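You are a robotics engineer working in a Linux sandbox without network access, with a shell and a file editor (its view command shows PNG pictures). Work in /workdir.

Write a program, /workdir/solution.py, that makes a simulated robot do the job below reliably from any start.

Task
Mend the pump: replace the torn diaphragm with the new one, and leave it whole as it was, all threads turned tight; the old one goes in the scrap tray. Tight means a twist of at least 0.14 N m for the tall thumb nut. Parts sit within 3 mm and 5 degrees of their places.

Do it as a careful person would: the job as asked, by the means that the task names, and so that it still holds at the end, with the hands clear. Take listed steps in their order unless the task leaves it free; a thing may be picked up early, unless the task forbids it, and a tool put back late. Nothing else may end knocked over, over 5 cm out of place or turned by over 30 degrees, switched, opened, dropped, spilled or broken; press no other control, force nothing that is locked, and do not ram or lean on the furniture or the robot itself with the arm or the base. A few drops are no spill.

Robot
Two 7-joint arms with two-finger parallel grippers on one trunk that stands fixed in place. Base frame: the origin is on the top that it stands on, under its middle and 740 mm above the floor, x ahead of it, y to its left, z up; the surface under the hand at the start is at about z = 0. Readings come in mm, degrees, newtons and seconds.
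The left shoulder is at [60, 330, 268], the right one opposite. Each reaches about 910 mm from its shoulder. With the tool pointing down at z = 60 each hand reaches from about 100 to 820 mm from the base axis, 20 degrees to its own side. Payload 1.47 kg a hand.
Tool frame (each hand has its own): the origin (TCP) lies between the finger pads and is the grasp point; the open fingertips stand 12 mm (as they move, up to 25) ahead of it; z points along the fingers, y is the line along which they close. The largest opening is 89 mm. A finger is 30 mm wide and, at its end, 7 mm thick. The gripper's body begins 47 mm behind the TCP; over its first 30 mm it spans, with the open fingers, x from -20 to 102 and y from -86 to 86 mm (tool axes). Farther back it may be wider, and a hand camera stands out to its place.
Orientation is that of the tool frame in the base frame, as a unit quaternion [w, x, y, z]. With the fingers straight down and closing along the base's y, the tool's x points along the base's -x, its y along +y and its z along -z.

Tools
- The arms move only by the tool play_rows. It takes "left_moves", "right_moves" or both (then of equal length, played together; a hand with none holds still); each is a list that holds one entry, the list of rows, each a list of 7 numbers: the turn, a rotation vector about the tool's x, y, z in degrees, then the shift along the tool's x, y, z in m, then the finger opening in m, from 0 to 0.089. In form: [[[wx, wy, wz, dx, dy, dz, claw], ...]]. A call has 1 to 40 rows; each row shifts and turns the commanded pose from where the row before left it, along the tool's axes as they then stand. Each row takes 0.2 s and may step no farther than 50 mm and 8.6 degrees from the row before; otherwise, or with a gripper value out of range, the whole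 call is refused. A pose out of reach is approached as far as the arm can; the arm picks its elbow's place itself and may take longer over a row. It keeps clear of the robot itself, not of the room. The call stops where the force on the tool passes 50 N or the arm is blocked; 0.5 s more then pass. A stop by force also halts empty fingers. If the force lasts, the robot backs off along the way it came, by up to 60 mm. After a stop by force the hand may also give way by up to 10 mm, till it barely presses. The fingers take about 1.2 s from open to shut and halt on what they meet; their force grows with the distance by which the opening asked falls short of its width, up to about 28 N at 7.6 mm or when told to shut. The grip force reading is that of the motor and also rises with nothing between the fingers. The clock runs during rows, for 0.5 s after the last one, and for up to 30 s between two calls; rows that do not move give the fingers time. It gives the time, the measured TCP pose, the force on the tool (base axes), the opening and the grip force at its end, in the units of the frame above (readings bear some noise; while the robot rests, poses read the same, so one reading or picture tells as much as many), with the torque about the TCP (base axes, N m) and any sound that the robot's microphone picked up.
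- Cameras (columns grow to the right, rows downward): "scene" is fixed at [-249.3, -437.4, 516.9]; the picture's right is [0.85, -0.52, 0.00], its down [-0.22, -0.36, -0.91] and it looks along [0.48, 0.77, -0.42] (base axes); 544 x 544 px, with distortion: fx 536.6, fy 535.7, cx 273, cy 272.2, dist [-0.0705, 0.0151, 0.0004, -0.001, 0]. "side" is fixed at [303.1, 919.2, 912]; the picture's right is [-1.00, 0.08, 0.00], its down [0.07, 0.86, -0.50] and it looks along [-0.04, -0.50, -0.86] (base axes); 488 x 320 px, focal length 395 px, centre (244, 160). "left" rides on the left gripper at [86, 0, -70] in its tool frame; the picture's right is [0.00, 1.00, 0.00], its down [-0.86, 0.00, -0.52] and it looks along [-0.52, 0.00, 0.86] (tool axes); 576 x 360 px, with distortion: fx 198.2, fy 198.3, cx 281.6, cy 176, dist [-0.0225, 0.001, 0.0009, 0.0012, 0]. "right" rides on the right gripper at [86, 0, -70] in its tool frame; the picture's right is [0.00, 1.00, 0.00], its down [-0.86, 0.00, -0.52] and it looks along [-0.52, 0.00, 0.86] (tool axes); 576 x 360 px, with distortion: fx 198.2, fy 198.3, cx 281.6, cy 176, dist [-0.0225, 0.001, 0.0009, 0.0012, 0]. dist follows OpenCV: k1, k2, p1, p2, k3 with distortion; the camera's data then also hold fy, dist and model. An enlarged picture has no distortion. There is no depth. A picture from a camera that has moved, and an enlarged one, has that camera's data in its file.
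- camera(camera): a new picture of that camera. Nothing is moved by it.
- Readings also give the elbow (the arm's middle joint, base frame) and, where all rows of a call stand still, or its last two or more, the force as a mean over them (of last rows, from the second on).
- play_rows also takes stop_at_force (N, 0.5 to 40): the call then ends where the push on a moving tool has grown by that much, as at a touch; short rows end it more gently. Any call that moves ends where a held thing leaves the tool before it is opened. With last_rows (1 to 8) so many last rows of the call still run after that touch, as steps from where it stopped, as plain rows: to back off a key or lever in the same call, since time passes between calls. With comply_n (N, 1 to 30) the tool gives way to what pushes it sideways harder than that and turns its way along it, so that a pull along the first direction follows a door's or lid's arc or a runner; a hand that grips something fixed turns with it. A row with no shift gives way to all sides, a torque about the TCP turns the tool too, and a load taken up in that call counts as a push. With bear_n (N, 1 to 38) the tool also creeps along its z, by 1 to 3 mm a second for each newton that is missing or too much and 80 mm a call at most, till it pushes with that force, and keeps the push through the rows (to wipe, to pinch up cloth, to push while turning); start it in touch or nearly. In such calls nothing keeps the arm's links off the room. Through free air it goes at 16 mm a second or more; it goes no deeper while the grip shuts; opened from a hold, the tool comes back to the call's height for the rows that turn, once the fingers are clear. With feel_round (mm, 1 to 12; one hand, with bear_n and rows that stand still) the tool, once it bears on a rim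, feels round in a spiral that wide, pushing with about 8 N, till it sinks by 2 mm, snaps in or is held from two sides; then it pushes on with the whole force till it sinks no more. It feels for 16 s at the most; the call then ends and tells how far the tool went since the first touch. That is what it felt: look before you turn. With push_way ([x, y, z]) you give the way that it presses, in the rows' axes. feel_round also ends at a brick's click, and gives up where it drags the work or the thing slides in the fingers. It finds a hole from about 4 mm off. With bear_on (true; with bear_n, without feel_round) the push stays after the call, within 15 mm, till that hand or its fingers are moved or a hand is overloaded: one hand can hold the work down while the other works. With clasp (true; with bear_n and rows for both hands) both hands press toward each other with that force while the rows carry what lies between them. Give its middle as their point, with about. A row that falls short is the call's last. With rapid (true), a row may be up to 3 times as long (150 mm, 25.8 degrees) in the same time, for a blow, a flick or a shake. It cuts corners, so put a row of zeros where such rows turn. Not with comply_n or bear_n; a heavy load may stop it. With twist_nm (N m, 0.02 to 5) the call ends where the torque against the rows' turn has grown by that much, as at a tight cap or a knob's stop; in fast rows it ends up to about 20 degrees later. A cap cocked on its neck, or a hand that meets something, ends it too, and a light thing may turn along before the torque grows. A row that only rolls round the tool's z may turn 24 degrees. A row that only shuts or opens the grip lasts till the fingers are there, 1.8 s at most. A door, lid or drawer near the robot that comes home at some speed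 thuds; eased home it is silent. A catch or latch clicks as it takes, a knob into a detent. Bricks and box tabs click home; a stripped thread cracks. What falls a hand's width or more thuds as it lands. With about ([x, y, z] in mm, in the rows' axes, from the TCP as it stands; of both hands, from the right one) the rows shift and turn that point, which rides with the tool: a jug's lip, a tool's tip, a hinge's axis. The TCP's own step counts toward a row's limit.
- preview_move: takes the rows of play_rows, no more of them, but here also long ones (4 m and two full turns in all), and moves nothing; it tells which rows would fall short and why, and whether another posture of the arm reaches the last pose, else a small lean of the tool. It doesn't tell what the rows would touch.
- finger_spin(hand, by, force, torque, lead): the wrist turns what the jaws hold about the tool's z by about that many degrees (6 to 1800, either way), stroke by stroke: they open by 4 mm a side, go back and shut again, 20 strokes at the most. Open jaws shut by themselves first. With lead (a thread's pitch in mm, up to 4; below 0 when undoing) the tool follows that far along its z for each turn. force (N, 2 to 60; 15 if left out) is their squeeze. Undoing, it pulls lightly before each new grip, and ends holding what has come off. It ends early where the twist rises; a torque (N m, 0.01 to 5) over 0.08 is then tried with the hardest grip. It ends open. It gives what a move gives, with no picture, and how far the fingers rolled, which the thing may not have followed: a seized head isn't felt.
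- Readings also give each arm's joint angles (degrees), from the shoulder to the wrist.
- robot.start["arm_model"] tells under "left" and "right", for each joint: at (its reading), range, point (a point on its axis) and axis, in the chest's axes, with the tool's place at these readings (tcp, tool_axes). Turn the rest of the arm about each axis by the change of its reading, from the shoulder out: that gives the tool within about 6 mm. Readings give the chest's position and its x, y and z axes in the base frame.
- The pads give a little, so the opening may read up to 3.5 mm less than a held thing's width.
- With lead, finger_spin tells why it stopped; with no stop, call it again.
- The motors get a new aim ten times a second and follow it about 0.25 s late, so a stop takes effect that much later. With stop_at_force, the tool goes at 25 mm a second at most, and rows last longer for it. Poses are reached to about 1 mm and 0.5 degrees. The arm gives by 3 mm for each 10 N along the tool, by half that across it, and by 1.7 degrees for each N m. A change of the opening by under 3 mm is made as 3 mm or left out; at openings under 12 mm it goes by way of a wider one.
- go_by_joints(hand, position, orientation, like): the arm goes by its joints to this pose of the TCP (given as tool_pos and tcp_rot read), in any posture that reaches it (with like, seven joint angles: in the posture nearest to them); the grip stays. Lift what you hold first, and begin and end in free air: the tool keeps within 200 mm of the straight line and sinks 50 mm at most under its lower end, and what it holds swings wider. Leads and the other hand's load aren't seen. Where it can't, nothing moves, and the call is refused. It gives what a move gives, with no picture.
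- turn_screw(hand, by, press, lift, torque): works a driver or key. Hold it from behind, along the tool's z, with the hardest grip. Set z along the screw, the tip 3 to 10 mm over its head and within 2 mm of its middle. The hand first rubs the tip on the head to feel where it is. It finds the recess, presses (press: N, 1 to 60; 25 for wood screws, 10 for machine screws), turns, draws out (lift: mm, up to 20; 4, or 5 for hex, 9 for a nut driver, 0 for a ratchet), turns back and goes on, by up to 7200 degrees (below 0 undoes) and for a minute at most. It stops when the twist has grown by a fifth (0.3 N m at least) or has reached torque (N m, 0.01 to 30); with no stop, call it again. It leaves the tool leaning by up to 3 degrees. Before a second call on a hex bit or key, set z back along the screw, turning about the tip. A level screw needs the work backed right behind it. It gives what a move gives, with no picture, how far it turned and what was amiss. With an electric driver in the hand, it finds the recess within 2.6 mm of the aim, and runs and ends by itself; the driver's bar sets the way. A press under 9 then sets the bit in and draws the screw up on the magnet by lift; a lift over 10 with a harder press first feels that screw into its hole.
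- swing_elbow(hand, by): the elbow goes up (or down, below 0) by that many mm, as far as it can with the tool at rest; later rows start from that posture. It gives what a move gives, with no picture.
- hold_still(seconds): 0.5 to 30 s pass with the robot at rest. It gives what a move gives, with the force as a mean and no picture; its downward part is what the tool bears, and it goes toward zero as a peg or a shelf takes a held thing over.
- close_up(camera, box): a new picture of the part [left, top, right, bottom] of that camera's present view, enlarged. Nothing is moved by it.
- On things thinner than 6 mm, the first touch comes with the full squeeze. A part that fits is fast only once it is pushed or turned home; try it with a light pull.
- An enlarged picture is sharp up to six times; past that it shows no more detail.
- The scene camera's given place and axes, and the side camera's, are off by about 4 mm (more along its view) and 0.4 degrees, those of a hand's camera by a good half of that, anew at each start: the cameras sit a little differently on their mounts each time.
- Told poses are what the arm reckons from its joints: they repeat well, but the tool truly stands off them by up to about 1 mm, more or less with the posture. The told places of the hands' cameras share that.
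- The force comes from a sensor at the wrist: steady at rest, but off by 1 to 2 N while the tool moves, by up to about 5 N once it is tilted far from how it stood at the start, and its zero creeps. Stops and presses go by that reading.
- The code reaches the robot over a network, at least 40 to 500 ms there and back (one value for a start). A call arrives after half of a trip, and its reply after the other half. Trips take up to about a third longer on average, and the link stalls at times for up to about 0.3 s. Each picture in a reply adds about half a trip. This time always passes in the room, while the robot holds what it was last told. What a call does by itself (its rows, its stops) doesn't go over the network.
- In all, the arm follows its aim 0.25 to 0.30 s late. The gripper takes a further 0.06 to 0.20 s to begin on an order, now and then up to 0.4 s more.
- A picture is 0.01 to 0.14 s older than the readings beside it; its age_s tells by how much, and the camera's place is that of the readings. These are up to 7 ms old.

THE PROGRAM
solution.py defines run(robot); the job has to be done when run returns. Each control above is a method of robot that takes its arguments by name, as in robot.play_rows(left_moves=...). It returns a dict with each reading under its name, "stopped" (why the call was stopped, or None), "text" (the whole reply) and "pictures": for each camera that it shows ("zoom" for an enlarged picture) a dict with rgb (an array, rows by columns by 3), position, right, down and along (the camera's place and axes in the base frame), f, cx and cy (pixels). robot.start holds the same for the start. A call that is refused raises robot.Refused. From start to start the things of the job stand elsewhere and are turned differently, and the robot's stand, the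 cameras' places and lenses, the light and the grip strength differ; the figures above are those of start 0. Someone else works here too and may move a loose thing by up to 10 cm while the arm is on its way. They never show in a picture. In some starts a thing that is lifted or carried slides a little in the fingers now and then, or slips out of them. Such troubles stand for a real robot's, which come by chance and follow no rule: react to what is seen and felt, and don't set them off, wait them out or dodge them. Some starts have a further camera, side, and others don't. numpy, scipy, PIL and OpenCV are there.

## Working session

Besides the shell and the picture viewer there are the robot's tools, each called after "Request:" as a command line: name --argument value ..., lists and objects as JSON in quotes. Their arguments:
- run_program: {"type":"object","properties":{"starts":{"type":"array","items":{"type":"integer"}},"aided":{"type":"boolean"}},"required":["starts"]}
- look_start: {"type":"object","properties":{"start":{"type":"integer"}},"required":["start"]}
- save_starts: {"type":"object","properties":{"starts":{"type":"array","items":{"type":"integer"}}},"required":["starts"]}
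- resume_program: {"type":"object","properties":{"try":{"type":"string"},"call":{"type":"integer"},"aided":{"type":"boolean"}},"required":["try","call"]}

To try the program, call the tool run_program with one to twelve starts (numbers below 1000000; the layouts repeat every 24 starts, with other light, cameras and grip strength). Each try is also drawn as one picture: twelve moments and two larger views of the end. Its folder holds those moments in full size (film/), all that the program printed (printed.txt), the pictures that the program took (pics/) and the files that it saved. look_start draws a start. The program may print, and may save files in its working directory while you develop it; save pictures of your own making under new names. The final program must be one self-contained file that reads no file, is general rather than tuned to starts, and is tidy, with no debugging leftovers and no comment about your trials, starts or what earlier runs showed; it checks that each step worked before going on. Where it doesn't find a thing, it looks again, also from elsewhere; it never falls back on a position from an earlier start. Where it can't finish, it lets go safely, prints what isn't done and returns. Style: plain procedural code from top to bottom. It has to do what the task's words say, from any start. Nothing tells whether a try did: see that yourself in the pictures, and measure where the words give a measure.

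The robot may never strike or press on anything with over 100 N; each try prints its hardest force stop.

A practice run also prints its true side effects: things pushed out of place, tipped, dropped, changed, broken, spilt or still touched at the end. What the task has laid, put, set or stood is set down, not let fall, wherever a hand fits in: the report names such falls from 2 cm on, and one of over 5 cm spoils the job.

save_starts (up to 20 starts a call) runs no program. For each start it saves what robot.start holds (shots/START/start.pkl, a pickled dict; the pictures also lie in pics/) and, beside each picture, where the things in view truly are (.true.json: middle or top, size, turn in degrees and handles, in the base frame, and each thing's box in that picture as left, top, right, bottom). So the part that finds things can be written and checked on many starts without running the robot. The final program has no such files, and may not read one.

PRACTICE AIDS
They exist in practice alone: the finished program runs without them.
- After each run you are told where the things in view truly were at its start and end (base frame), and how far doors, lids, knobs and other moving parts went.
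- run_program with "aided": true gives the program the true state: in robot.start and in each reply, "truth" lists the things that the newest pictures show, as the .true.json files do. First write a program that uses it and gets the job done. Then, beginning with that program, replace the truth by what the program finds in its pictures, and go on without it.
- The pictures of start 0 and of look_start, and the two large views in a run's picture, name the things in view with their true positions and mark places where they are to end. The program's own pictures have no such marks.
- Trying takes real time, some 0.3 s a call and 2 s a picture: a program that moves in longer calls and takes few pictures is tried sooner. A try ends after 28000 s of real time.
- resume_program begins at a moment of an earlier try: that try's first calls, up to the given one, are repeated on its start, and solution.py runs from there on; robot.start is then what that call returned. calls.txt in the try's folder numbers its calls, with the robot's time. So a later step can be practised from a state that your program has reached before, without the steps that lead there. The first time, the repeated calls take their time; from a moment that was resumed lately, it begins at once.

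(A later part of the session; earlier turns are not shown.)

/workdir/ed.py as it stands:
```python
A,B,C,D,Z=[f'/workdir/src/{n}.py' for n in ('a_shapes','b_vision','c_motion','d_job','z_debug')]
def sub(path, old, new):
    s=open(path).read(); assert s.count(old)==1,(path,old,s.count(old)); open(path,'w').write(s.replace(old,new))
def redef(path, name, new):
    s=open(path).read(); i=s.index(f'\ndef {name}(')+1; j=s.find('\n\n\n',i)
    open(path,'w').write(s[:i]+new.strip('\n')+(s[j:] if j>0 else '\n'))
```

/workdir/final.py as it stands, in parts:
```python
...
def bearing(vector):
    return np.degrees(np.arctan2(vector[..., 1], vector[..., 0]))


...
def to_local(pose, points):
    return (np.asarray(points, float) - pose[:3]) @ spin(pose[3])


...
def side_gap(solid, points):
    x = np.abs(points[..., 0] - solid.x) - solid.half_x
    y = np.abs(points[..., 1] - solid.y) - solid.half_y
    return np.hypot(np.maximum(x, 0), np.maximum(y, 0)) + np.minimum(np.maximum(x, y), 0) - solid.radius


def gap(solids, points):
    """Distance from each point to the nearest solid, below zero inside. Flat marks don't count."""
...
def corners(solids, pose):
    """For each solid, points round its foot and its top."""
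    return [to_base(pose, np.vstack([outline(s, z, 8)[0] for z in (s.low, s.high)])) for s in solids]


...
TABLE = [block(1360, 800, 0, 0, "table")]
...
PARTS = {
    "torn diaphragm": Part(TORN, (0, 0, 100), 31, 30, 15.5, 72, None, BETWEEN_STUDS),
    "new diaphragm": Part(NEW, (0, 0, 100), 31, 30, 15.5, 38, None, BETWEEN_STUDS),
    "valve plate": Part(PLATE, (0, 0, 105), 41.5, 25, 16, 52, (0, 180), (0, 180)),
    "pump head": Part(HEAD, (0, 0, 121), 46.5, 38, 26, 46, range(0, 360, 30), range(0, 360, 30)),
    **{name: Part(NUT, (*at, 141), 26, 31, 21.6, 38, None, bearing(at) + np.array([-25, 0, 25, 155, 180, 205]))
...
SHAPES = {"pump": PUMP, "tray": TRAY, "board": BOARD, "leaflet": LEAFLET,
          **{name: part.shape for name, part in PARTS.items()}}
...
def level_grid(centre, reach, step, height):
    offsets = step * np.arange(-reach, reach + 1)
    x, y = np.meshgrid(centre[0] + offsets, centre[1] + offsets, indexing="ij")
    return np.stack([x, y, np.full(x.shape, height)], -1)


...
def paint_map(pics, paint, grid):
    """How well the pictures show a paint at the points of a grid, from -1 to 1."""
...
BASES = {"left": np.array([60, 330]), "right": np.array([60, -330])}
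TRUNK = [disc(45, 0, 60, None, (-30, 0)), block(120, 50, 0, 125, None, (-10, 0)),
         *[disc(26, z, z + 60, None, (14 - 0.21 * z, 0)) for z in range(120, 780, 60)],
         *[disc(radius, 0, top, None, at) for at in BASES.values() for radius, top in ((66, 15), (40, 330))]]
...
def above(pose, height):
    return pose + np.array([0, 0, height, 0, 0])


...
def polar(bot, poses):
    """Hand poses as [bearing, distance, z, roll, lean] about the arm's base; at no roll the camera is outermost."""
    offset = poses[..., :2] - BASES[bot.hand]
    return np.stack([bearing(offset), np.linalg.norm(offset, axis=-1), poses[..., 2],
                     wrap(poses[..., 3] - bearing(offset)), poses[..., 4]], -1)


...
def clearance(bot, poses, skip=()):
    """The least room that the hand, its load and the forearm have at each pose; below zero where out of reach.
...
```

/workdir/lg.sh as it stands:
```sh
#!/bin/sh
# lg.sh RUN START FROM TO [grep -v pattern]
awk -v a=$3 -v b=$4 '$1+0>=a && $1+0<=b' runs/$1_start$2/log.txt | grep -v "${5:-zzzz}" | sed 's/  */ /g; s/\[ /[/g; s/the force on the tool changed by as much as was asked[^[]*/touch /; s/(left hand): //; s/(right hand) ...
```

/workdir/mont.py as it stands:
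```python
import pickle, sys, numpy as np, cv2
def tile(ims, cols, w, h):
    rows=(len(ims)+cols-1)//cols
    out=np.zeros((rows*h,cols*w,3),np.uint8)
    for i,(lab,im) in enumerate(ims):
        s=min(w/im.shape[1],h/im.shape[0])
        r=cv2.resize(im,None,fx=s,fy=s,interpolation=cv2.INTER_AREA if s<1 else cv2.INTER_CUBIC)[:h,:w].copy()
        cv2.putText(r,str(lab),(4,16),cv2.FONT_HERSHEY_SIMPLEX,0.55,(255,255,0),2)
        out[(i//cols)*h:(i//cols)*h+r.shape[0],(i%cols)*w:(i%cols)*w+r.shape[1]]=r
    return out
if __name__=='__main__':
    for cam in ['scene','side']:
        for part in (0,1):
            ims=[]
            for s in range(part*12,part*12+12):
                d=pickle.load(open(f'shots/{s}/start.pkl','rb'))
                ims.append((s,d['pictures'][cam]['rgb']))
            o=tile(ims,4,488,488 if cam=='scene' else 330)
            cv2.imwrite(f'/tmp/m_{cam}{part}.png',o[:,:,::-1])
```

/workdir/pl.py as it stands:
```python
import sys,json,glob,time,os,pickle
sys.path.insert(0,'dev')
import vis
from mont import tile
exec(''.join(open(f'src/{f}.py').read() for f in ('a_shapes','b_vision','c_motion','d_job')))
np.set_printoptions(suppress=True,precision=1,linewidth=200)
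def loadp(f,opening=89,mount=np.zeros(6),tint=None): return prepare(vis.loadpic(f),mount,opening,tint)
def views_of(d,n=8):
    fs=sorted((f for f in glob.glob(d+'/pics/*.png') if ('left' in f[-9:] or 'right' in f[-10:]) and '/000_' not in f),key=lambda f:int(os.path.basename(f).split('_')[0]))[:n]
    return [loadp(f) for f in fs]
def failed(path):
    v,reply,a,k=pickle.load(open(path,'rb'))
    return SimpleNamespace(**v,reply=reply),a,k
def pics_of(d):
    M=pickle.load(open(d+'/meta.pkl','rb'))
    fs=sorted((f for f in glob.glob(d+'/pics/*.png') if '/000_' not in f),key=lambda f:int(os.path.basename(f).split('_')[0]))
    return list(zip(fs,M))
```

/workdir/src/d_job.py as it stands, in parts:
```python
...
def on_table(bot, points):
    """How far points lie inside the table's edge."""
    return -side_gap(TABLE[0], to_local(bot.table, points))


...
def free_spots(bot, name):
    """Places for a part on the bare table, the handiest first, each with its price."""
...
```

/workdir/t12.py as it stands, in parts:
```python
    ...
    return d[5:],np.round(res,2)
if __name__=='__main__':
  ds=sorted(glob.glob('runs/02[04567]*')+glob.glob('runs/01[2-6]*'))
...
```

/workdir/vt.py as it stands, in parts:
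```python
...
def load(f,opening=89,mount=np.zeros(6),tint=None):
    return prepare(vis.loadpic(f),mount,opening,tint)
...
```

```bash
cd /workdir && ls runs | grep ^028; ls runs/028_start2453 runs/028_start2477 runs/028_start2487; for s in 2453 2477 2487; do echo == $s; grep -E "> park|> take_off|> put_on|> scrap|approach.*None" -A1 runs/028_start$s/log.txt | grep -E "approach|take_off|put_on|scrap" | sed 's/  */ /g' | cut -c1-120 | head -30; done; python3 -c "
import json; T=json.load(open('truth24.json')); 
for k in ('5','15','7','16','21'): print(k, T[k] if isinstance(T,dict) else T[int(k)])
" | cut -c1-700
```

```text
028_start2453
028_start2464
028_start2475
028_start2477
028_start2482
028_start2483
028_start2484
028_start2485
028_start2487
028_start2488
028_start2489
028_start2492
runs/028_start2453:
calls.txt
fail1.pkl
fail2.pkl
film
film.png
log.txt
meta.pkl
pics
printed.txt
solution.py

runs/028_start2477:
calls.txt
fail1.pkl
fail2.pkl
fail3.pkl
film
film.png
log.txt
meta.pkl
pics
printed.txt
solution.py

runs/028_start2487:
calls.txt
fail1.pkl
fail2.pkl
film
film.png
log.txt
meta.pkl
pics
printed.txt
solution.py
== 2453
 106.8 > take_off first nut
 205.9 approach <(920, 5)> 30 -> [ 73.18 126.92 26. 193.35 0. ] 
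 212.1 > take_off second nut
 352.5 approach <(810, 5)> 30 -> [ 252.6 -112.63 26. 3.46 0. ] 
 358.7 > take_off third nut
 448.1 approach <(780, 5)> 30 -> [ 84.81 67.25 26. 101.43 0. ] 
 454.1 > take_off pump head
 477.6 approach <(260, 5)> 30 -> [-275.05 91.23 46.5 143.5 0. ] cpu2.6
 483.5 > take_off valve plate
 494.6 approach <(2, 5)> 70 [0. 0.] False -> None 
 494.6 approach -> None cpu11.3
== 2477
 105.1 > take_off first nut
 205.4 approach <(920, 5)> 30 -> [ 73.91 91.31 26. 103.11 0. ] 
 211.4 > take_off second nut
 301.3 approach <(840, 5)> 30 -> [ 253.68 -112.34 26. 3.34 0. ] 
 307.5 > take_off third nut
 394.0 approach <(830, 5)> 30 -> [ 97.21 162.96 26. 40.68 0. ] 
 400.1 > take_off pump head
 435.0 > take_off valve plate
 471.1 approach <(160, 5)> 30 -> [205.42 247.43 41.5 30.86 0. ] cpu1.1
 477.3 > scrap torn diaphragm
 514.0 > put_on new diaphragm
 550.5 > put_on valve plate
 563.4 approach <(8, 5)> 55 <(8,)> False -> None 
 567.2 approach <(576, 5)> 55 <(576,)> True -> None cpu17.0
 567.2 approach <(576, 5)> 55 <(576,)> True -> None cpu16.4
 601.1 approach -> [188.04 -66.43 330.31 140. 0. ] 
== 2487
 107.2 > take_off first nut
 200.0 approach <(970, 5)> 30 -> [164.22 85.28 26. -29.09 0. ] 
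 206.0 > take_off second nut
 293.4 approach <(900, 5)> 30 -> [235.8 37.51 26. 19.44 0. ] 
 299.6 > take_off third nut
 385.7 approach <(860, 5)> 30 -> [ 80. 109.29 26. 42.39 0. ] 
 392.0 > take_off pump head
 435.2 > take_off valve plate
 500.0 > scrap torn diaphragm
 513.5 approach <(6, 5)> 70 [0. 0. 0. 0. 0. 0.] False -> None cpu5.2
 513.5 approach -> None cpu11.4
5 {'vacuum pump': {'name': 'vacuum pump', 'centre': [147.0, -99.0, 78.0], 'size': [230.0, 110.0, 155.0], 'yaw': 80.0, 'tilt': 0, 'foot_top_z': [0.0, 155.0]}, 'new diaphragm': {'name': 'new diaphragm', 'centre': [198.0, 96.0, 25.0], 'size': [56.0, 56.0, 14.0], 'yaw': 81.0, 'tilt': 0, 'foot_top_z': [18.0, 33.0]}, 'valve plate': {'name': 'valve plate', 'centre': [157.0, -40.0, 119.0], 'size': [96.0, 96.0, 27.0], 'yaw': 80.0, 'tilt': 0, 'foot_top_z': [105.0, 132.0]}, 'pump head': {'name': 'pump head', 'centre': [159.0, -33.0, 139.0], 'size': [111.0, 96.0, 36.0], 'yaw': 80.0, 'tilt': 0, 'foot_top_z': [121.0, 157.0]}, 'tall thumb nut': {'name': 'tall thumb nut', 'centre': [180.0, -8.0, 154.0], 'si
15 {'vacuum pump': {'name': 'vacuum pump', 'centre': [157.0, -141.0, 78.0], 'size': [230.0, 110.0, 155.0], 'yaw': 84.0, 'tilt': 0, 'foot_top_z': [0.0, 155.0]}, 'new diaphragm': {'name': 'new diaphragm', 'centre': [254.0, 185.0, 25.0], 'size': [56.0, 56.0, 14.0], 'yaw': 112.0, 'tilt': 0, 'foot_top_z': [18.0, 33.0]}, 'valve plate': {'name': 'valve plate', 'centre': [164.0, -82.0, 119.0], 'size': [96.0, 96.0, 27.0], 'yaw': 84.0, 'tilt': 0, 'foot_top_z': [105.0, 132.0]}, 'pump head': {'name': 'pump head', 'centre': [165.0, -74.0, 139.0], 'size': [111.0, 96.0, 36.0], 'yaw': 84.0, 'tilt': 0, 'foot_top_z': [121.0, 157.0]}, 'tall thumb nut': {'name': 'tall thumb nut', 'centre': [184.0, -48.0, 154.0]
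7 {'vacuum pump': {'name': 'vacuum pump', 'centre': [200.0, -106.0, 78.0], 'size': [230.0, 110.0, 155.0], 'yaw': 23.0, 'tilt': 0, 'foot_top_z': [0.0, 155.0]}, 'new diaphragm': {'name': 'new diaphragm', 'centre': [252.0, 225.0, 25.0], 'size': [56.0, 56.0, 14.0], 'yaw': 89.0, 'tilt': 0, 'foot_top_z': [18.0, 33.0]}, 'valve plate': {'name': 'valve plate', 'centre': [255.0, -83.0, 119.0], 'size': [96.0, 96.0, 27.0], 'yaw': 23.0, 'tilt': 0, 'foot_top_z': [105.0, 132.0]}, 'pump head': {'name': 'pump head', 'centre': [262.0, -80.0, 139.0], 'size': [111.0, 96.0, 36.0], 'yaw': 23.0, 'tilt': 0, 'foot_top_z': [121.0, 157.0]}, 'tall thumb nut': {'name': 'tall thumb nut', 'centre': [294.0, -84.0, 154.0], 
16 {'vacuum pump': {'name': 'vacuum pump', 'centre': [175.0, -153.0, 78.0], 'size': [230.0, 110.0, 155.0], 'yaw': 106.0, 'tilt': 0, 'foot_top_z': [0.0, 155.0]}, 'new diaphragm': {'name': 'new diaphragm', 'centre': [158.0, 155.0, 25.0], 'size': [56.0, 56.0, 14.0], 'yaw': 108.0, 'tilt': 0, 'foot_top_z': [18.0, 33.0]}, 'valve plate': {'name': 'valve plate', 'centre': [159.0, -95.0, 119.0], 'size': [96.0, 96.0, 27.0], 'yaw': 106.0, 'tilt': 0, 'foot_top_z': [105.0, 132.0]}, 'pump head': {'name': 'pump head', 'centre': [157.0, -88.0, 139.0], 'size': [111.0, 96.0, 36.0], 'yaw': 106.0, 'tilt': 0, 'foot_top_z': [121.0, 157.0]}, 'tall thumb nut': {'name': 'tall thumb nut', 'centre': [165.0, -56.0, 154
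21 {'vacuum pump': {'name': 'vacuum pump', 'centre': [199.0, -86.0, 78.0], 'size': [230.0, 110.0, 155.0], 'yaw': 159.0, 'tilt': 0, 'foot_top_z': [0.0, 155.0]}, 'new diaphragm': {'name': 'new diaphragm', 'centre': [257.0, 187.0, 25.0], 'size': [56.0, 56.0, 14.0], 'yaw': 113.0, 'tilt': 0, 'foot_top_z': [18.0, 33.0]}, 'valve plate': {'name': 'valve plate', 'centre': [143.0, -64.0, 119.0], 'size': [96.0, 96.0, 27.0], 'yaw': 159.0, 'tilt': 0, 'foot_top_z': [105.0, 132.0]}, 'pump head': {'name': 'pump head', 'centre': [136.0, -61.0, 139.0], 'size': [111.0, 96.0, 36.0], 'yaw': 159.0, 'tilt': 0, 'foot_top_z': [121.0, 157.0]}, 'tall thumb nut': {'name': 'tall thumb nut', 'centre': [116.0, -35.0, 154.
```

```bash
cd /workdir && cat src/b_vision.py
```

```text
# ---------------------------------------------------------------- seeing

CAMERA_AT = np.array([86, 0, -70])
CAMERA_AXES = np.array([[0, 1, 0], [-0.856, 0, -0.517], [-0.517, 0, 0.856]])

# Brightness, redness, blueness and busyness as logarithms against the table's: (mean, spread).
PAINTS = {
    "table": ((0, 0, 0, 0), (0.25, 0.04, 0.04, 9)),
    "dark": ((-0.85, -0.04, 0.11, 1), (0.35, 0.06, 0.07, 9)),
    "case": ((-0.15, -0.05, 0.09, 1), (0.3, 0.04, 0.05, 9)),
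    "metal": ((0.2, -0.05, 0.1, 1), (0.35, 0.04, 0.045, 9)),
    "blue": ((-0.7, -0.27, 0.38, 1), (0.3, 0.1, 0.11, 9)),
    "red": ((-0.35, 0.87, 0, 1), (0.35, 0.25, 0.1, 9)),
    "brass": ((0.1, 0.1, -0.6, 1), (0.45, 0.12, 0.25, 9)),
    "wood": ((0.22, 0.05, -0.14, 1), (0.18, 0.04, 0.06, 9)),
    "worn": ((-0.3, 0.08, -0.03, 1), (0.3, 0.05, 0.06, 9)),
    "plain": ((0, 0, 0, -0.1), (9, 9, 9, 0.6)),
    "print": ((0.23, -0.03, 0.06, 1.5), (0.4, 0.06, 0.07, 0.55)),
}


def project(pic, points, mount=None):
    """Pixels of base-frame points. The mount is the camera's error: a shift and a turn in its own axes."""
    mount = pic["mount"] if mount is None else mount
    seen = (points - pic["position"]) @ pic["axes"].T - mount[:3]
    seen = seen - np.cross(np.radians(mount[3:]), seen)
    depth = np.maximum(seen[..., 2], 1e-3)
    x, y = np.clip(seen[..., 0] / depth, -2.5, 2.5), np.clip(seen[..., 1] / depth, -2.5, 2.5)
    if pic.get("dist") is not None:
        k1, k2, p1, p2, k3 = pic["dist"]
        r2 = x * x + y * y
        gain = 1 + r2 * (k1 + r2 * (k2 + r2 * k3))
        x, y = x * gain + 2 * p1 * x * y + p2 * (r2 + 2 * x * x), y * gain + 2 * p2 * x * y + p1 * (r2 + 2 * y * y)
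    return np.stack([pic["f"] * x + pic["cx"], pic.get("fy", pic["f"]) * y + pic["cy"]], -1)


def sample(image, pixels):
    return cv2.remap(image, pixels.astype(np.float32), None, cv2.INTER_LINEAR)


def level_grid(centre, reach, step, height):
    offsets = step * np.arange(-reach, reach + 1)
    x, y = np.meshgrid(centre[0] + offsets, centre[1] + offsets, indexing="ij")
    return np.stack([x, y, np.full(x.shape, height)], -1)


def hand_outline(opening):
    """Corners of the hand's convex pieces in the tool frame."""
    inner, tip = opening / 2, 24.5 - 12.5 * (opening / 89) ** 2.5
    pieces = [[(x, y, z) for x in (-38, 42) for y in (-64, 64) for z in (-68, -72)]]
    for side in (-1, 1):
        for section in ([(inner, tip), (inner + 8, tip), (inner, tip - 45), (inner + 8, tip - 45)],
                        [(inner, tip - 19), (inner + 17, tip - 19), (inner, tip - 62), (inner + 19, tip - 62)],
                        [(inner, tip - 50), (inner + 26, tip - 45), (8, -72), (inner + 45, -72)]):
            pieces.append([(x, side * y, z) for x in (-17, 18) for y, z in section])
    return [np.array(piece, float) for piece in pieces]


def prepare(pic, mount, opening, tint=None, hiding=()):
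    """A hand camera's picture with the hand masked out and its colours taken against the table's.

    The tint is the table's redness and blueness in this camera, where already known.
    """
    pic = dict(pic, mount=mount, position=np.array(pic["position"], float),
               axes=np.array([pic["right"], pic["down"], pic["along"]], float))
    own = [(piece - CAMERA_AT) @ CAMERA_AXES.T @ pic["axes"] + pic["position"] for piece in hand_outline(opening)]
    pic["clear"] = np.ones(pic["rgb"].shape[:2], np.float32)
    for piece in [*own, *hiding]:
        cv2.fillConvexPoly(pic["clear"], cv2.convexHull(project(pic, piece).astype(np.int32)), 0)
    pic["log"] = np.log(pic["rgb"].astype(np.float32) + 8)
    smooth = cv2.GaussianBlur(pic["log"], (0, 0), 0.7)
    bright = smooth.mean(-1)
    busy = np.log(cv2.GaussianBlur(np.abs(bright - cv2.GaussianBlur(bright, (0, 0), 2)), (0, 0), 4) + 0.004)
    colour = np.dstack([bright, smooth[..., 0] - smooth[..., 1], smooth[..., 2] - smooth[..., 1], busy])
    pixels = project(pic, level_grid((150, 0), 70, 8, 0)[30:110])
    table = sample(colour, pixels)[sample(pic["clear"], pixels) > 0.99]
    if len(table) < 2000:
        table = colour[pic["clear"] > 0][::20]
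    pic["table"] = np.median(table, 0)
    if tint is not None:
        alike = np.abs(table[:, 1:3] - tint).max(1) < 0.05
        pic["table"][1:3] = tint
        if alike.mean() > 0.04:
            pic["table"] = np.median(table[alike], 0)
    pic["colour"] = colour - pic["table"]
    return pic


def patches(solids, spacing):
    """Points on the top faces of a shape and on the table round it, as (point, paint)."""
    found = []
    for s in solids:
        reach = int((max(s.half_x, s.half_y) + s.radius) / spacing) + 1
        points = level_grid((s.x, s.y), reach, spacing, s.high).reshape(-1, 3)
        keep = side_gap(s, points) < -min(2, min(s.half_x, s.half_y) / 2 + s.radius / 2)
        for other in solids[solids.index(s) + 1:]:
            keep &= (side_gap(other, points) > 1) | (other.high < s.high)
        found += [(point, s.paint) for point in points[keep] if s.paint]
    return found


def rims(solids, spacing):
    """Points on the sharp edges of a shape that no other piece covers, with their normals' bearings."""
    pairs = [outline(s, height, spacing) for s in solids if s.sharp for height in {s.low, s.high}]
    points, normals = np.vstack([p for p, _ in pairs]), np.concatenate([n for _, n in pairs])
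    bare = gap(solids, points + np.column_stack([unit(normals), np.full(len(points), 0.5)])) > 0
    return points[bare], normals[bare]


def in_sight(solids, pose, points, eye):
    toward = to_local(pose, eye) - points
    toward /= np.linalg.norm(toward, axis=1, keepdims=True)
    return gap(solids, points[:, None] + np.geomspace(1.5, 120, 30)[:, None] * toward[:, None]).min(1) > -0.15


def paint_map(pics, paint, grid):
    """How well the pictures show a paint at the points of a grid, from -1 to 1."""
    mean, spread = PAINTS[paint]
    total, count = 0, 0
    for pic in pics:
        pixels = project(pic, grid)
        clear = sample(pic["clear"], pixels) > 0.99
        miss = (((sample(pic["colour"], pixels) - np.float32(mean)) / np.float32(spread)) ** 2).sum(-1)
        total, count = total + clear * (1.4 * np.exp(-miss / 4) - 0.4), count + clear
    return total / np.maximum(count, min(len(pics), 2))


def edge_maps(pics, grid, step):
    """The cosine and the sine of twice the bearing of the edges that show on a grid."""
    maps = 0
    for pic in pics:
        pixels = project(pic, grid)
        blur = 0.5 * step * pic["f"] / np.linalg.norm(grid.mean((0, 1)) - pic["position"])
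        view = cv2.GaussianBlur(sample(cv2.GaussianBlur(pic["log"], (0, 0), blur), pixels), (0, 0), 0.6)
        dx, dy = np.gradient(view, axis=(0, 1))
        clear = cv2.erode(sample(pic["clear"], pixels), np.ones((5, 5))) > 0.99
        strength = (dx * dx + dy * dy).sum(-1) + 0.004
        maps = maps + np.array([(dx * dx - dy * dy).sum(-1), 2 * (dx * dy).sum(-1)]) * clear / strength
    return maps / len(pics)


def search(pics, solids, guess, span, step, yaws, edges=1):
    """Scores of a shape on a grid of places round a guess, with the best yaw at each. Edges weigh so much against colours."""
    size = max(np.hypot(abs(s.x) + s.half_x, abs(s.y) + s.half_y) + s.radius for s in solids)
    marks = patches(solids, max(size / 14, 2.5))
    if guess[2] + solids[0].low < 2:
        margin = 8 + 0.1 * size
        rim = solids[0]._replace(radius=max(s.radius for s in solids) + margin) if solids[0].radius else \
            solids[0]._replace(half_x=solids[0].half_x + margin, half_y=solids[0].half_y + margin)
        marks += [(point, "table") for point in outline(rim, 0, size / 4)[0]]
    pad, reach = int(1.2 * size / step + 12 / step) + 2, int(span / step)
    grids = {}

    def grid(height):
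        return grids.setdefault(height, level_grid(guess, reach + pad, step, guess[2] + height))

    names = sorted({(paint, point[2]) for point, paint in marks})
    maps = [paint_map(pics, paint, grid(height)) for paint, height in names]
    points = np.array([point for point, _ in marks])
    layer = np.array([names.index((paint, point[2])) for point, paint in marks])
    paints = [paint for _, paint in marks]
    weight = np.array([paints.count(paint) ** -0.7 for paint in paints])
    weight /= weight.sum()
    normals = np.zeros(0)
    if edges:
        rim, normals = rims(solids, max(size / 20, 2.5))
        shown = np.any([in_sight(solids, guess, rim, pic["position"]) for pic in pics], 0) if np.ptp(yaws) < 45 \
            else gap(solids, rim + [0, 0, 2]) > 0.5
        rim, normals = rim[shown], normals[shown]
        heights, index = np.unique(rim[:, 2], return_inverse=True)
        layer = np.concatenate([layer, len(maps) + 2 * index, len(maps) + 2 * index + 1])
        maps += [m for height in heights for m in edge_maps(pics, grid(height), step)]
        points = np.vstack([points, rim, rim])
    windows = np.lib.stride_tricks.sliding_window_view(np.float32(maps), (2 * reach + 1,) * 2, axis=(1, 2))
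    scores, yaws = [], np.unique(yaws)
    for yaw in yaws:
        i, j = np.round(points @ spin(yaw).T / step).astype(int).T[:2] + pad
        weights = np.concatenate([weight, *(edges * unit(2 * (normals + yaw)).T / max(len(normals), 1))])
        scores.append(np.tensordot(np.float32(weights), windows[layer, i, j], 1) / (1 + edges))
    places = level_grid(guess, reach, step, guess[2])
    return np.dstack([places, yaws[np.argmax(scores, 0)]]), np.max(scores, 0)


def best_of(poses, scores):
    return poses.reshape(-1, 4)[scores.argmax()], scores.max()


def match_edges(pic, solids, pose, reach):
    """For the shape's edges in sight: the points, their normals in the picture and the edges found along them."""
    points, normals = rims(solids, 2)
    tangents = np.column_stack([unit(normals + 90), 0 * normals])
    for s in solids:
        if s.sharp and 0 < s.radius < 20:
            facing = bearing(to_local(pose, pic["position"])[:2] - [s.x, s.y])
            for side, z in itertools.product((-90, 90), np.arange(s.low + 2, s.high - 1, 3)):
                points = np.vstack([points, [*([s.x, s.y] + s.radius * unit(facing + side)), z]])
                tangents = np.vstack([tangents, [0, 0, 1]])
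    shown = in_sight(solids, pose, points, pic["position"])
    points, tangents = points[shown], tangents[shown]
    pixels = project(pic, to_base(pose, points))
    along = project(pic, to_base(pose, points + tangents)) - pixels
    across = along[:, ::-1] * [1, -1] / np.maximum(np.linalg.norm(along, axis=1, keepdims=True), 1e-9)
    scale = pic["f"] / np.maximum((to_base(pose, points) - pic["position"]) @ pic["axes"][2], 1)
    offsets = np.linspace(-1, 1, 33) * np.maximum(reach * scale, 2.5)[:, None]
    line = pixels[:, None] + offsets[..., None] * across[:, None]
    smooth = cv2.GaussianBlur(np.sqrt(np.float32(pic["rgb"])), (0, 0), 1)
    slope = np.linalg.norm(sample(smooth, line + across[:, None]) - sample(smooth, line - across[:, None]), axis=-1)
    peaks = (slope[:, 1:-1] >= slope[:, :-2]) & (slope[:, 1:-1] > slope[:, 2:])
    pick = (slope[:, 1:-1] * peaks * (1 - 0.6 * np.linspace(-1, 1, 33)[1:-1] ** 2)).argmax(1) + 1
    rows = np.arange(len(points))
    clear = sample(pic["clear"], line).min(1) > 0.99
    strength = np.minimum(slope[rows, pick] * peaks[rows, pick - 1], 1.5) / 1.5
    return points[clear], (across / scale[:, None])[clear], line[rows, pick][clear], strength[clear]


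def refine(pics, solids, pose, slack=(9, 9, 0.5, 9), mount_slack=0):
    """Fit a shape to the edges in the pictures: its pose, the camera's mount and the share of edges that fit."""
    first = np.concatenate([pose, pics[0]["mount"]])
    slack = np.concatenate([slack, mount_slack * np.repeat([1, 0.1], 3)])
    free, values = slack > 0, first.copy()

    def misses(values):
        return [((project(pic, to_base(values[:4], points), values[4:]) - found) * across).sum(1)
                for pic, (points, across, found, _) in zip(pics, matches)]

    def costs(part):
        values[free] = part
        miss = np.concatenate(misses(values)) / (0.2 * reach)
        fit = np.sign(miss) * np.sqrt(np.log1p(miss ** 2)) * strength * 3 / reach / np.sqrt(len(miss) / len(pics) / 9)
        return np.concatenate([fit, (part - first[free]) / slack[free]])

    for reach in (3, 2.5, 2, 1.5, 1.2):
        matches = [match_edges(dict(pic, mount=values[4:]), solids, values[:4], reach) for pic in pics]
        strength = np.concatenate([match[3] for match in matches])
        if len(strength) < 12:
            return pose, first[4:], 0
        values[free] = least_squares(costs, values[free], max_nfev=12).x
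    good = (np.abs(np.concatenate(misses(values))) < 0.6) & (strength > 0.2)
    return values[:4], values[4:], good.mean()


def locate(pics, solids, guess, span, turn):
    """Look for a shape within a span and a turn of a guess: its pose and a score from about 0 to 0.8."""
    size = max(abs(s.x) + s.half_x + s.radius for s in solids)
    step = np.clip(size / 25, 1.5, 3)
    pose, _ = best_of(*search(pics, solids, guess, span, step, guess[3] + np.arange(-turn, turn + 1, 5)))
    pose, score = best_of(*search(pics, solids, pose, 2 * step, 1, pose[3] + np.arange(-6, 7, 1.5) * (turn > 0)))
    return refine(pics, solids, pose, (3, 3, 0.5, 3 * (turn > 0)))[0], score


def fit_mount(pics, solids, guess):
    """The pose of a shape and the camera's mount that agree with pictures from several sides, as in refine."""
    marks = np.column_stack([STUDS, np.full(3, solids[-1].low)])
    seen = [project(pic, to_base(locate([pic], solids, guess, 12, 5)[0], marks)) for pic in pics]

    def misses(values):
        off = [(project(pic, to_base(values[:4], marks), np.append(values[4:], [0, 0, 0])) - pixels) * 200 / pic["f"]
               for pic, pixels in zip(pics, seen)]
        return np.concatenate([np.ravel(off), 5 * values[2:3], values[4:] / 3])

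    values = least_squares(misses, np.append(guess, [0, 0, 0]), loss="soft_l1").x
    pose, mount = values[:4], np.append(values[4:], [0, 0, 0])
    for _ in range(2):
        pose, mount, share = refine([dict(pic, mount=mount) for pic in pics], solids, pose, mount_slack=2.5)
    return pose, mount, share


def nut_shade(eye, pose, tilt):
    """How a nut with its head over a pose looks from an eye, on a 1 mm grid 12 mm up. The bore is darkest."""
    ends = [(s, z) for s in NUT[:2] for z in (s.low, s.high)] + [(NUT[2], 0), (NUT[2], NUT[2].high)]
    rings = np.array([[[*(s.radius * unit(angle)), z] for angle in range(0, 360, 15)] for s, z in ends])
    rings = (rings - rings[2:4].mean((0, 1))) @ Rotation.from_euler("y", tilt, degrees=True).as_matrix().T
    rings = to_base(pose, rings - [0, 0, rings[..., 2].min()])
    flat = eye + (rings - eye) * (pose[2] + 12 - eye[2]) / (rings[..., 2:] - eye[2]) - pose[:3]
    flat = np.int32(4 * (flat[..., 1::-1] + 34.5))
    shade = np.zeros((4 * 69, 4 * 69), np.float32)
    for piece in (flat[0:2], flat[2:4]):
        cv2.fillConvexPoly(shade, cv2.convexHull(piece.reshape(-1, 2)), 1)
    foot, top = rings[4:].mean(1)
    facing = (top - foot) @ (eye - top) / np.linalg.norm(top - foot) / np.linalg.norm(eye - top)
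    if abs(facing) > 0.3:
        cv2.fillConvexPoly(shade, flat[5 if facing > 0 else 4], 2)
    return cv2.GaussianBlur(cv2.resize(shade, (69, 69), interpolation=cv2.INTER_AREA), (0, 0), 0.4)


def match_nut(pic, guess):
    """Fit a nut's outline near a guess: its pose, a score from about 0 to 0.9 and its tilt toward its yaw."""
    grid = level_grid(guess, 34 + 12, 1, guess[2] + 12)
    pixels, blur = project(pic, grid), 0.4 * pic["f"] / np.linalg.norm(guess[:3] - pic["position"])
    dark = cv2.GaussianBlur(pic["log"] @ np.float32([-4 / 3, -1 / 3, 2 / 3]), (0, 0), blur)
    slopes = np.dstack(np.gradient(sample(dark, pixels)))
    clear = cv2.erode(sample(pic["clear"], pixels), np.ones((3, 3))) > 0.99
    slopes *= (clear / np.sqrt((slopes ** 2).sum(-1) + 0.01))[..., None]
    places, fits = level_grid(guess, 12, 1, guess[2]), []
    for tilt, yaw in [(UPRIGHT, 0), (UPSIDE_DOWN, 0), *itertools.product([LYING], range(0, 360, 10))]:
        edges = np.dstack(np.gradient(nut_shade(pic["position"], np.append(guess[:3], yaw), tilt)))
        scores = cv2.matchTemplate(slopes, edges, cv2.TM_CCORR) / np.linalg.norm(edges, axis=-1).sum()
        fits.append((*best_of(np.dstack([places, np.full(scores.shape, yaw)]), scores), tilt))
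    return max(fits, key=lambda fit: fit[1])


def locate_nut(pic, guess, span):
    """Look for a nut in any posture among the dark spots within a span of a guess, as in match_nut."""
    spots = [guess]
    if span > 12:
        grid = level_grid(guess, int(span / 3), 3, guess[2] + 12)
        dark = np.float32(paint_map([pic], "dark", grid))
        spot = cv2.GaussianBlur(dark, (0, 0), 2.5) - cv2.GaussianBlur(dark, (0, 0), 6)
        peaks = spot == cv2.dilate(spot, np.ones((7, 7)))
        spots = grid[peaks][np.argsort(-spot[peaks])[:12]] - [0, 0, 12]
    pose, score, tilt = max((match_nut(pic, spot) for spot in spots), key=lambda fit: fit[1])
    return refine([pic], NUT, pose, (2, 2, 0, 0))[0] if tilt == UPRIGHT else pose, score, tilt
```

```bash
cd /workdir && cat > mapv.py <<'EOF'
exec(open('pl.py').read())
def draw(bot, spots=None, title=''):
    S=0.5; W=(760,520)
    img=np.full((W[1]+40,W[0],3),255,np.uint8)
    P=lambda p:(int(W[0]/2-p[1]*S),int(W[1]/2-p[0]*S+20))
    def shape(solids,pose,col):
        for c in corners(solids,pose):
            pts=np.array([P(p) for p in c],np.int32); cv2.polylines(img,[cv2.convexHull(pts)],True,col,1)
    shape(TABLE,bot.table,(120,120,120)); shape(TRUNK,np.zeros(4),(0,0,0))
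    for n,p in bot.at.items():
        shape(SHAPES[n][:3],p,(200,0,0) if n in PARTS else (0,0,200))
    for r in (230,600): cv2.circle(img,P(BASES[bot.hand]),int(r*S),(0,180,0),1)
    for k,(s,pr) in enumerate(spots or []):
        cv2.circle(img,P(s),2,(255,0,255),-1)
        if k<6: cv2.putText(img,str(k),P(s),0,0.4,(255,0,255),1)
    cv2.putText(img,title,(5,15),0,0.5,(0,0,0),1)
    return img
def state(run,start,when):
    d=f'runs/{run}_start{start}'
    bot,a,k=failed(d+'/fail1.pkl'); bot.views=views_of(d,12)
    M=pickle.load(open(d+'/meta.pkl','rb'))
    m=[m for m in M if m['time']<=when][-1]
    bot.at=dict(m['at']); bot.fitted=dict(m['fitted']); bot.parked=[]
    return bot
if __name__=='__main__':
    ims=[]
    for s,t,n in ((2453,470,'pump head'),(2477,450,'valve plate'),(2487,410,'pump head'),(2487,450,'valve plate')):
        bot=state('028',s,t); ims.append(draw(bot,free_spots(bot,n),f'{s} {n}'))
    from PIL import Image
    Image.fromarray(np.vstack([np.hstack(ims[:2]),np.hstack(ims[2:])])).save('pics/map.png')
EOF
python3 mapv.py
```

```text
(no output)
```

View /workdir/pics/map.png

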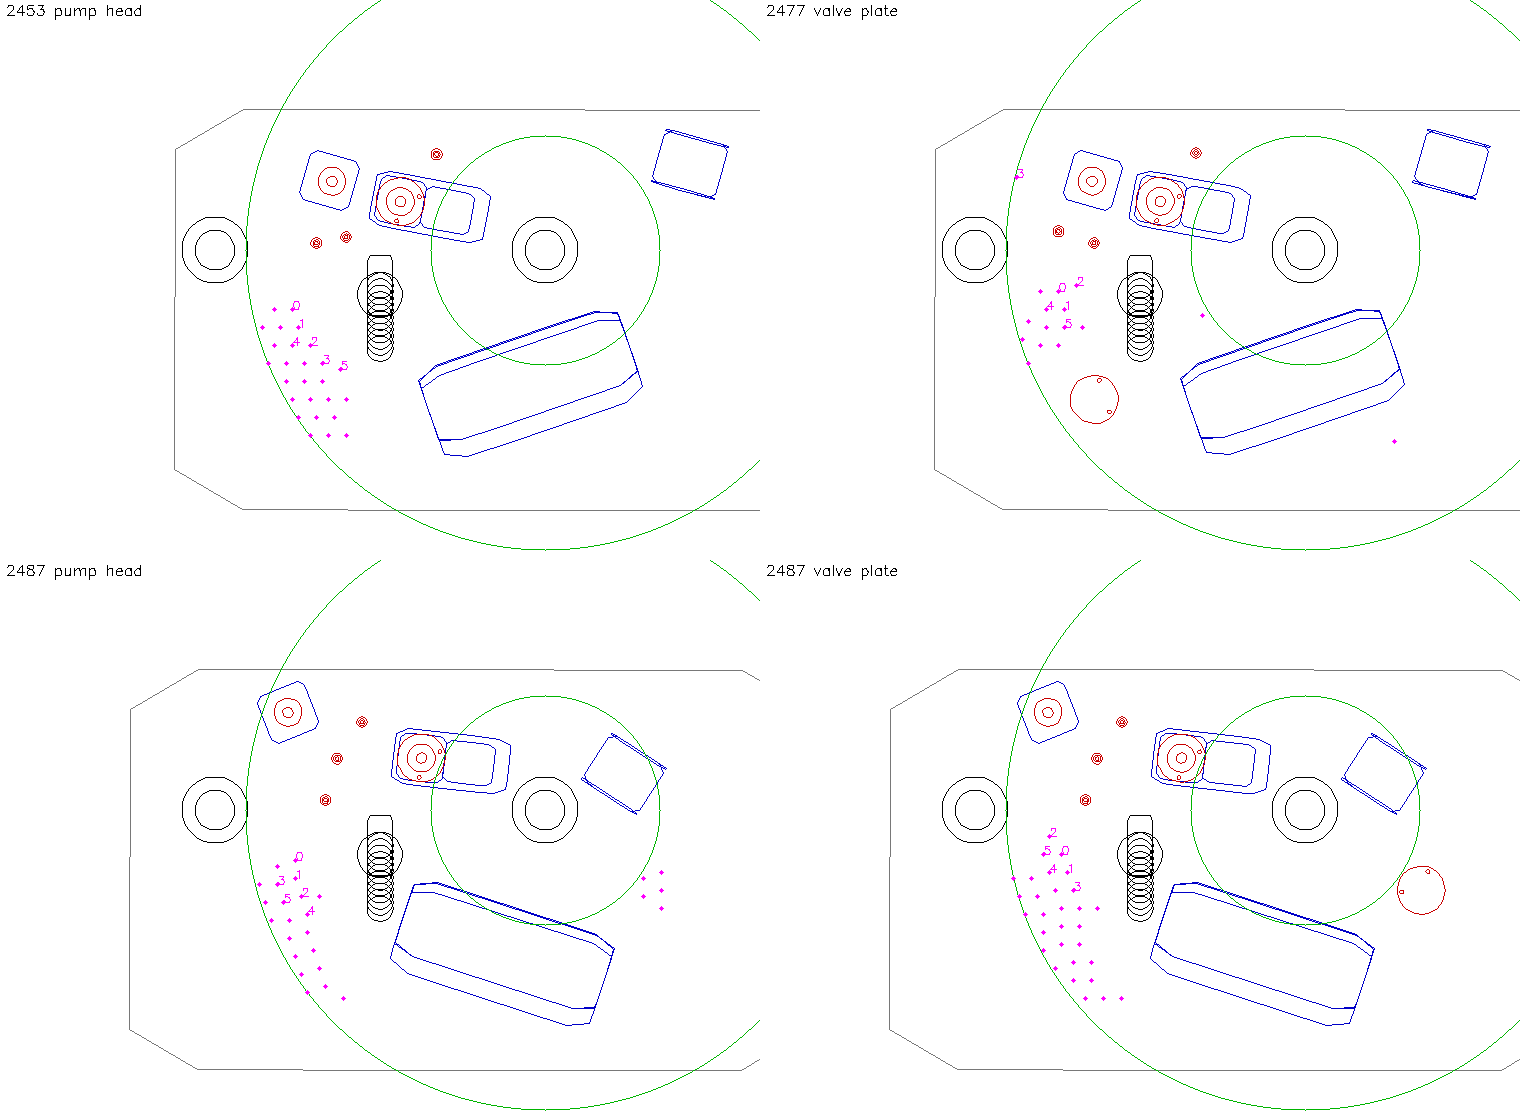

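```bash
cd /workdir && W=230 ./lg.sh 028 2477 455 602 "refine\|lower" | head -50; cat > t13.py <<'EOF'
exec(open('mapv.py').read().split("if __name__")[0])
bot,a,k=failed('runs/028_start2477/fail1.pkl')
goals=np.array(a[0]); print(goals, a[1:], k)
print(clearance(bot,goals,a[2]), clearance(bot,above(goals,55)), polar(bot,goals))
print(bot.reply['left_tool_pos'])
EOF
python3 t13.py
```

```text
 457.0 approach <(2, 5)> 70 [0. 0.] False -> [157.27 -40.68 147.14 79.55 0. ] cpu1.0
 457.0 pic call 245 at [157.5 -41. 216.5] roll 8 elb -45
 464.9 pick_up -> True cpu1.2
 464.9 > park
 471.1 approach <(160, 5)> 30 -> [205.42 247.43 41.5 30.86 0. ] cpu1.1
 474.6 STOP row 10 touch [203.6 247.5 41.8] F [-0.2 -0.1 -1.5] T 0.01 w 16.0
 477.3 pic call 256 at [203.8 247.6 96.4] roll -45 elb 27 TRUTH [('valve pla', [204.0, 248.0, 14.0], 31.0, 0)]
 477.3 locate [205.42 247.43 0. 30.86] 12 20 -> ([203.51 246.87 0.8 31.29], 0.75) 
 477.3 locate [205.42 247.43 18. 30.86] 12 20 -> ([209.83 251.85 17.91 30.76], 0.50) 
 477.3 park -> None cpu1.4
 477.3 take_off -> None cpu2.6
 477.3 > scrap torn diaphragm
 477.3 > pick_up torn diaphragm
 483.8 approach <(6, 5)> 70 [0. 0. 0. 0. 0. 0.] False -> [157.42 -40.57 131.74 407.63 0. ] 
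 483.8 pic call 261 at [158.7 -40.4 202.1] roll -24 elb 1 TRUTH [('torn diap', [157.0, -40.0, 107.0], 80.0, 0)]
 491.9 pick_up -> True 
 502.4 STRAIGHT -28 -> [-14. -32. -0. 171. -0. 41. 28.]
 507.1 approach 55 <(756,)> -> [231.31 -623. 35. -89.69 0. ] cpu3.1
 507.1 pic call 276 at [229.7 -623. 90.1] roll -30 elb -19 TRUTH [('torn diap', [230.0, -622.0, 63.0], -57.0, 0)]
 507.1 locate [231.31 -623. 0. 254.55] 130 180 -> ([229.11 -621.12 0.06 254.78], 0.42) 
 511.2 STOP row 9 touch [229.8 -623.1 38.7] F [-0.5 -0.2 1.2] T 0.01 w 14.8
 514.0 pic call 281 at [230. -622.9 94.1] roll -30 elb -20 TRUTH [('torn diap', [230.0, -622.0, 11.0], -56.0, 0)]
 514.0 locate [231.31 -623. 0. -417.69] 12 0 -> ([229.54 -620.42 1.24 -417.69], 0.53) 
 514.0 locate [231.31 -623. 4. -417.69] 12 0 -> ([229.54 -622.25 3.78 -417.69], 0.62) 
 514.0 scrap -> None cpu4.1
 514.0 > put_on new diaphragm
 514.0 > pick_up new diaphragm
 527.0 STRAIGHT 28 -> [30. -2. 10. 144. 1. 38. 33.]
 529.7 approach <(96, 5)> 55 <(96,)> False -> [197.7 96.13 49. 404. 0. ] 
 531.9 STRAIGHT 26 -> [69. 6. 3. 132. -0. 42. 29.]
 531.9 pic call 295 at [198.2 96.4 104.2] roll -28 elb -2
 531.9 locate [197.7 96.13 0. 344. ] 12 0 -> ([189.4 87.3 0.68 344. ], 0.57) 
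 531.9 locate [197.7 96.13 18. 344. ] 12 0 -> ([198.17 95.9 18.49 344. ], 0.79) 
 538.3 pick_up -> True cpu1.1
 538.3 > insert
 542.0 approach <(6, 5)> 71.50 [0. 0. 0. 0. 0. 0.] -> [157.3 -40.65 131.46 407.66 0. ] 
 542.0 pic call 302 at [157.5 -41. 202.6] roll -24 elb 6 TRUTH [('new diaph', [159.0, -40.0, 179.0], 86.0, 0)]
 547.5 STOP row 18 touch [157.6 -41. 131. ] F [0.4 -0.3 1.1] T 0.0 w 15.2
 550.5 insert -> None 
 550.5 put_on -> None cpu1.8
 550.5 > put_on valve plate
 550.5 > pick_up valve plate
 555.4 approach <(8, 5)> 55 <(8,)> False -> [203.51 246.87 41.5 31.29 0. ] 
 556.3 pic call 311 at [203. 246.5 96.8] roll -44 elb -0 TRUTH [('new diaph', [158.0, -40.0, 107.0], 86.0, 0), ('valve pla', [246.0, 329.0, 14.0], 32.0, 0)]
 556.3 locate [203.51 246.87 0. 31.29] 12 20 -> ([202.9 235.58 0. 41.3 ], 0.02) 
 556.3 locate [203.51 246.87 18. 31.29] 12 20 -> ([214.43 241.59 17.99 17.83], -0.05) 
 556.3 > look_for valve plate
 558.7 approach -> [172.87 221.15 130. 40. 0. ] 
 558.7 pic call 314 at [173.2 221.3 129.6] roll -38 elb -3
 558.7 locate [203.51 246.87 0. 31.29] 110 180 -> ([246.63 329.1 -0.14 31.97], 0.40) 
[[246.2 329.4  41.5  31.8   0. ]
 [250.5 332.1  43.1  31.8  12. ]
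 [242.  326.8  43.1  31.8 -12. ]
 [254.5 334.6  43.5  31.8  24. ]
 [246.2 329.4  41.5 211.8   0. ]
 [242.  326.8  43.1 211.8  12. ]
 [250.5 332.1  43.1 211.8 -12. ]
 [237.9 324.3  43.5 211.8  24. ]] (55, ['valve plate', 'board', 'tray'], array([   0. , 1060. , 1060. , 1120. ,  413.7, 1473.7, 1473.7, 1533.7]), False) {}
[ -55.8 -100.   -44.  -100.   -35.7  -22.1 -100.    -9.1] [ -55.8 -100.   -44.  -100.   -35.7  -22.1 -100.    -9.1] [[ 74.2 685.2  41.5 -42.5   0. ]
 [ 73.9 688.9  43.1 -42.2  12. ]
 [ 74.5 681.5  43.1 -42.7 -12. ]
 [ 73.7 692.5  43.5 -41.9  24. ]
 [ 74.2 685.2  41.5 137.5   0. ]
 [ 74.5 681.5  43.1 137.3  12. ]
 [ 73.9 688.9  43.1 137.8 -12. ]
 [ 74.8 678.1  43.5 137.   24. ]]
[144.4, 206.1, 539.9]
```

```bash
cd /workdir && python3 - <<'EOF'
exec(open('/workdir/ed.py').read())
redef(D,'free_spots','''def free_spots(bot, name):
    """Places for a part on the bare table, each with its price: best near the pump, in the open and in easy reach."""
    base = BASES[bot.hand]
    reach = max(np.hypot(s.x, s.y) + s.radius for s in SHAPES[name])
    grid = level_grid(base, 50, 12, 0)
    bare = np.max([paint_map([view], "table", grid) for view in bot.views], 0)
    bare = cv2.erode(cv2.blur(np.float32(bare), (2, 2)), np.ones((2 * int(reach / 12) + 3,) * 2))
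    room = np.minimum(gap(TRUNK, grid + [0, 0, 5]), on_table(bot, grid) - 30)
    for other, pose in bot.at.items():
        if other != name:
            room = np.minimum(room, np.min([side_gap(s, to_local(pose, grid)) for s in SHAPES[other]], 0))
    distance = np.linalg.norm(grid[..., :2] - base, axis=-1)
    past_mast = np.sign(base[1]) * bearing(grid[..., :2] - base) < -90
    price = np.linalg.norm(grid - bot.at["pump"][:3], axis=-1) + 200 * np.maximum(0.6 - bare, 0) + 700 * past_mast \\
        + 2 * np.maximum(reach + 60 - room, 0) + 1.5 * np.maximum(290 - distance, 0) + 5 * np.maximum(distance - 490, 0)
    price += sum(200 * (np.linalg.norm(grid - spot, axis=-1) < 100) for other, spot in bot.parked if other == name)
    price[(room < reach + 32) | (distance < 230) | (distance > 600)] = np.inf
    spots = []
    while price.min() < np.inf and len(spots) < 100:
        spots.append((grid.reshape(-1, 3)[price.argmin()], price.min()))
        price[np.linalg.norm(grid - spots[-1][0], axis=-1) < 35] = np.inf
    return spots
''')
EOF
cat > t14.py <<'EOF'
exec(open('mapv.py').read().split("if __name__")[0])
from PIL import Image
TB=json.load(open('tables.json')); print(type(TB), list(TB.items())[:1] if isinstance(TB,dict) else TB[:1])
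runs={}
for d in sorted(glob.glob('runs/02[5-8]_start*')): runs[int(d.split('start')[1])%24]=d
print(sorted(runs))
EOF
python3 t14.py
```

```text
<class 'dict'> [('0', [340.0, 180.0, 0.0, -135.0])]
[0, 1, 2, 3, 4, 5, 6, 7, 8, 9, 10, 11, 12, 13, 14, 15, 16, 17, 18, 19, 20, 21, 22, 23]
```

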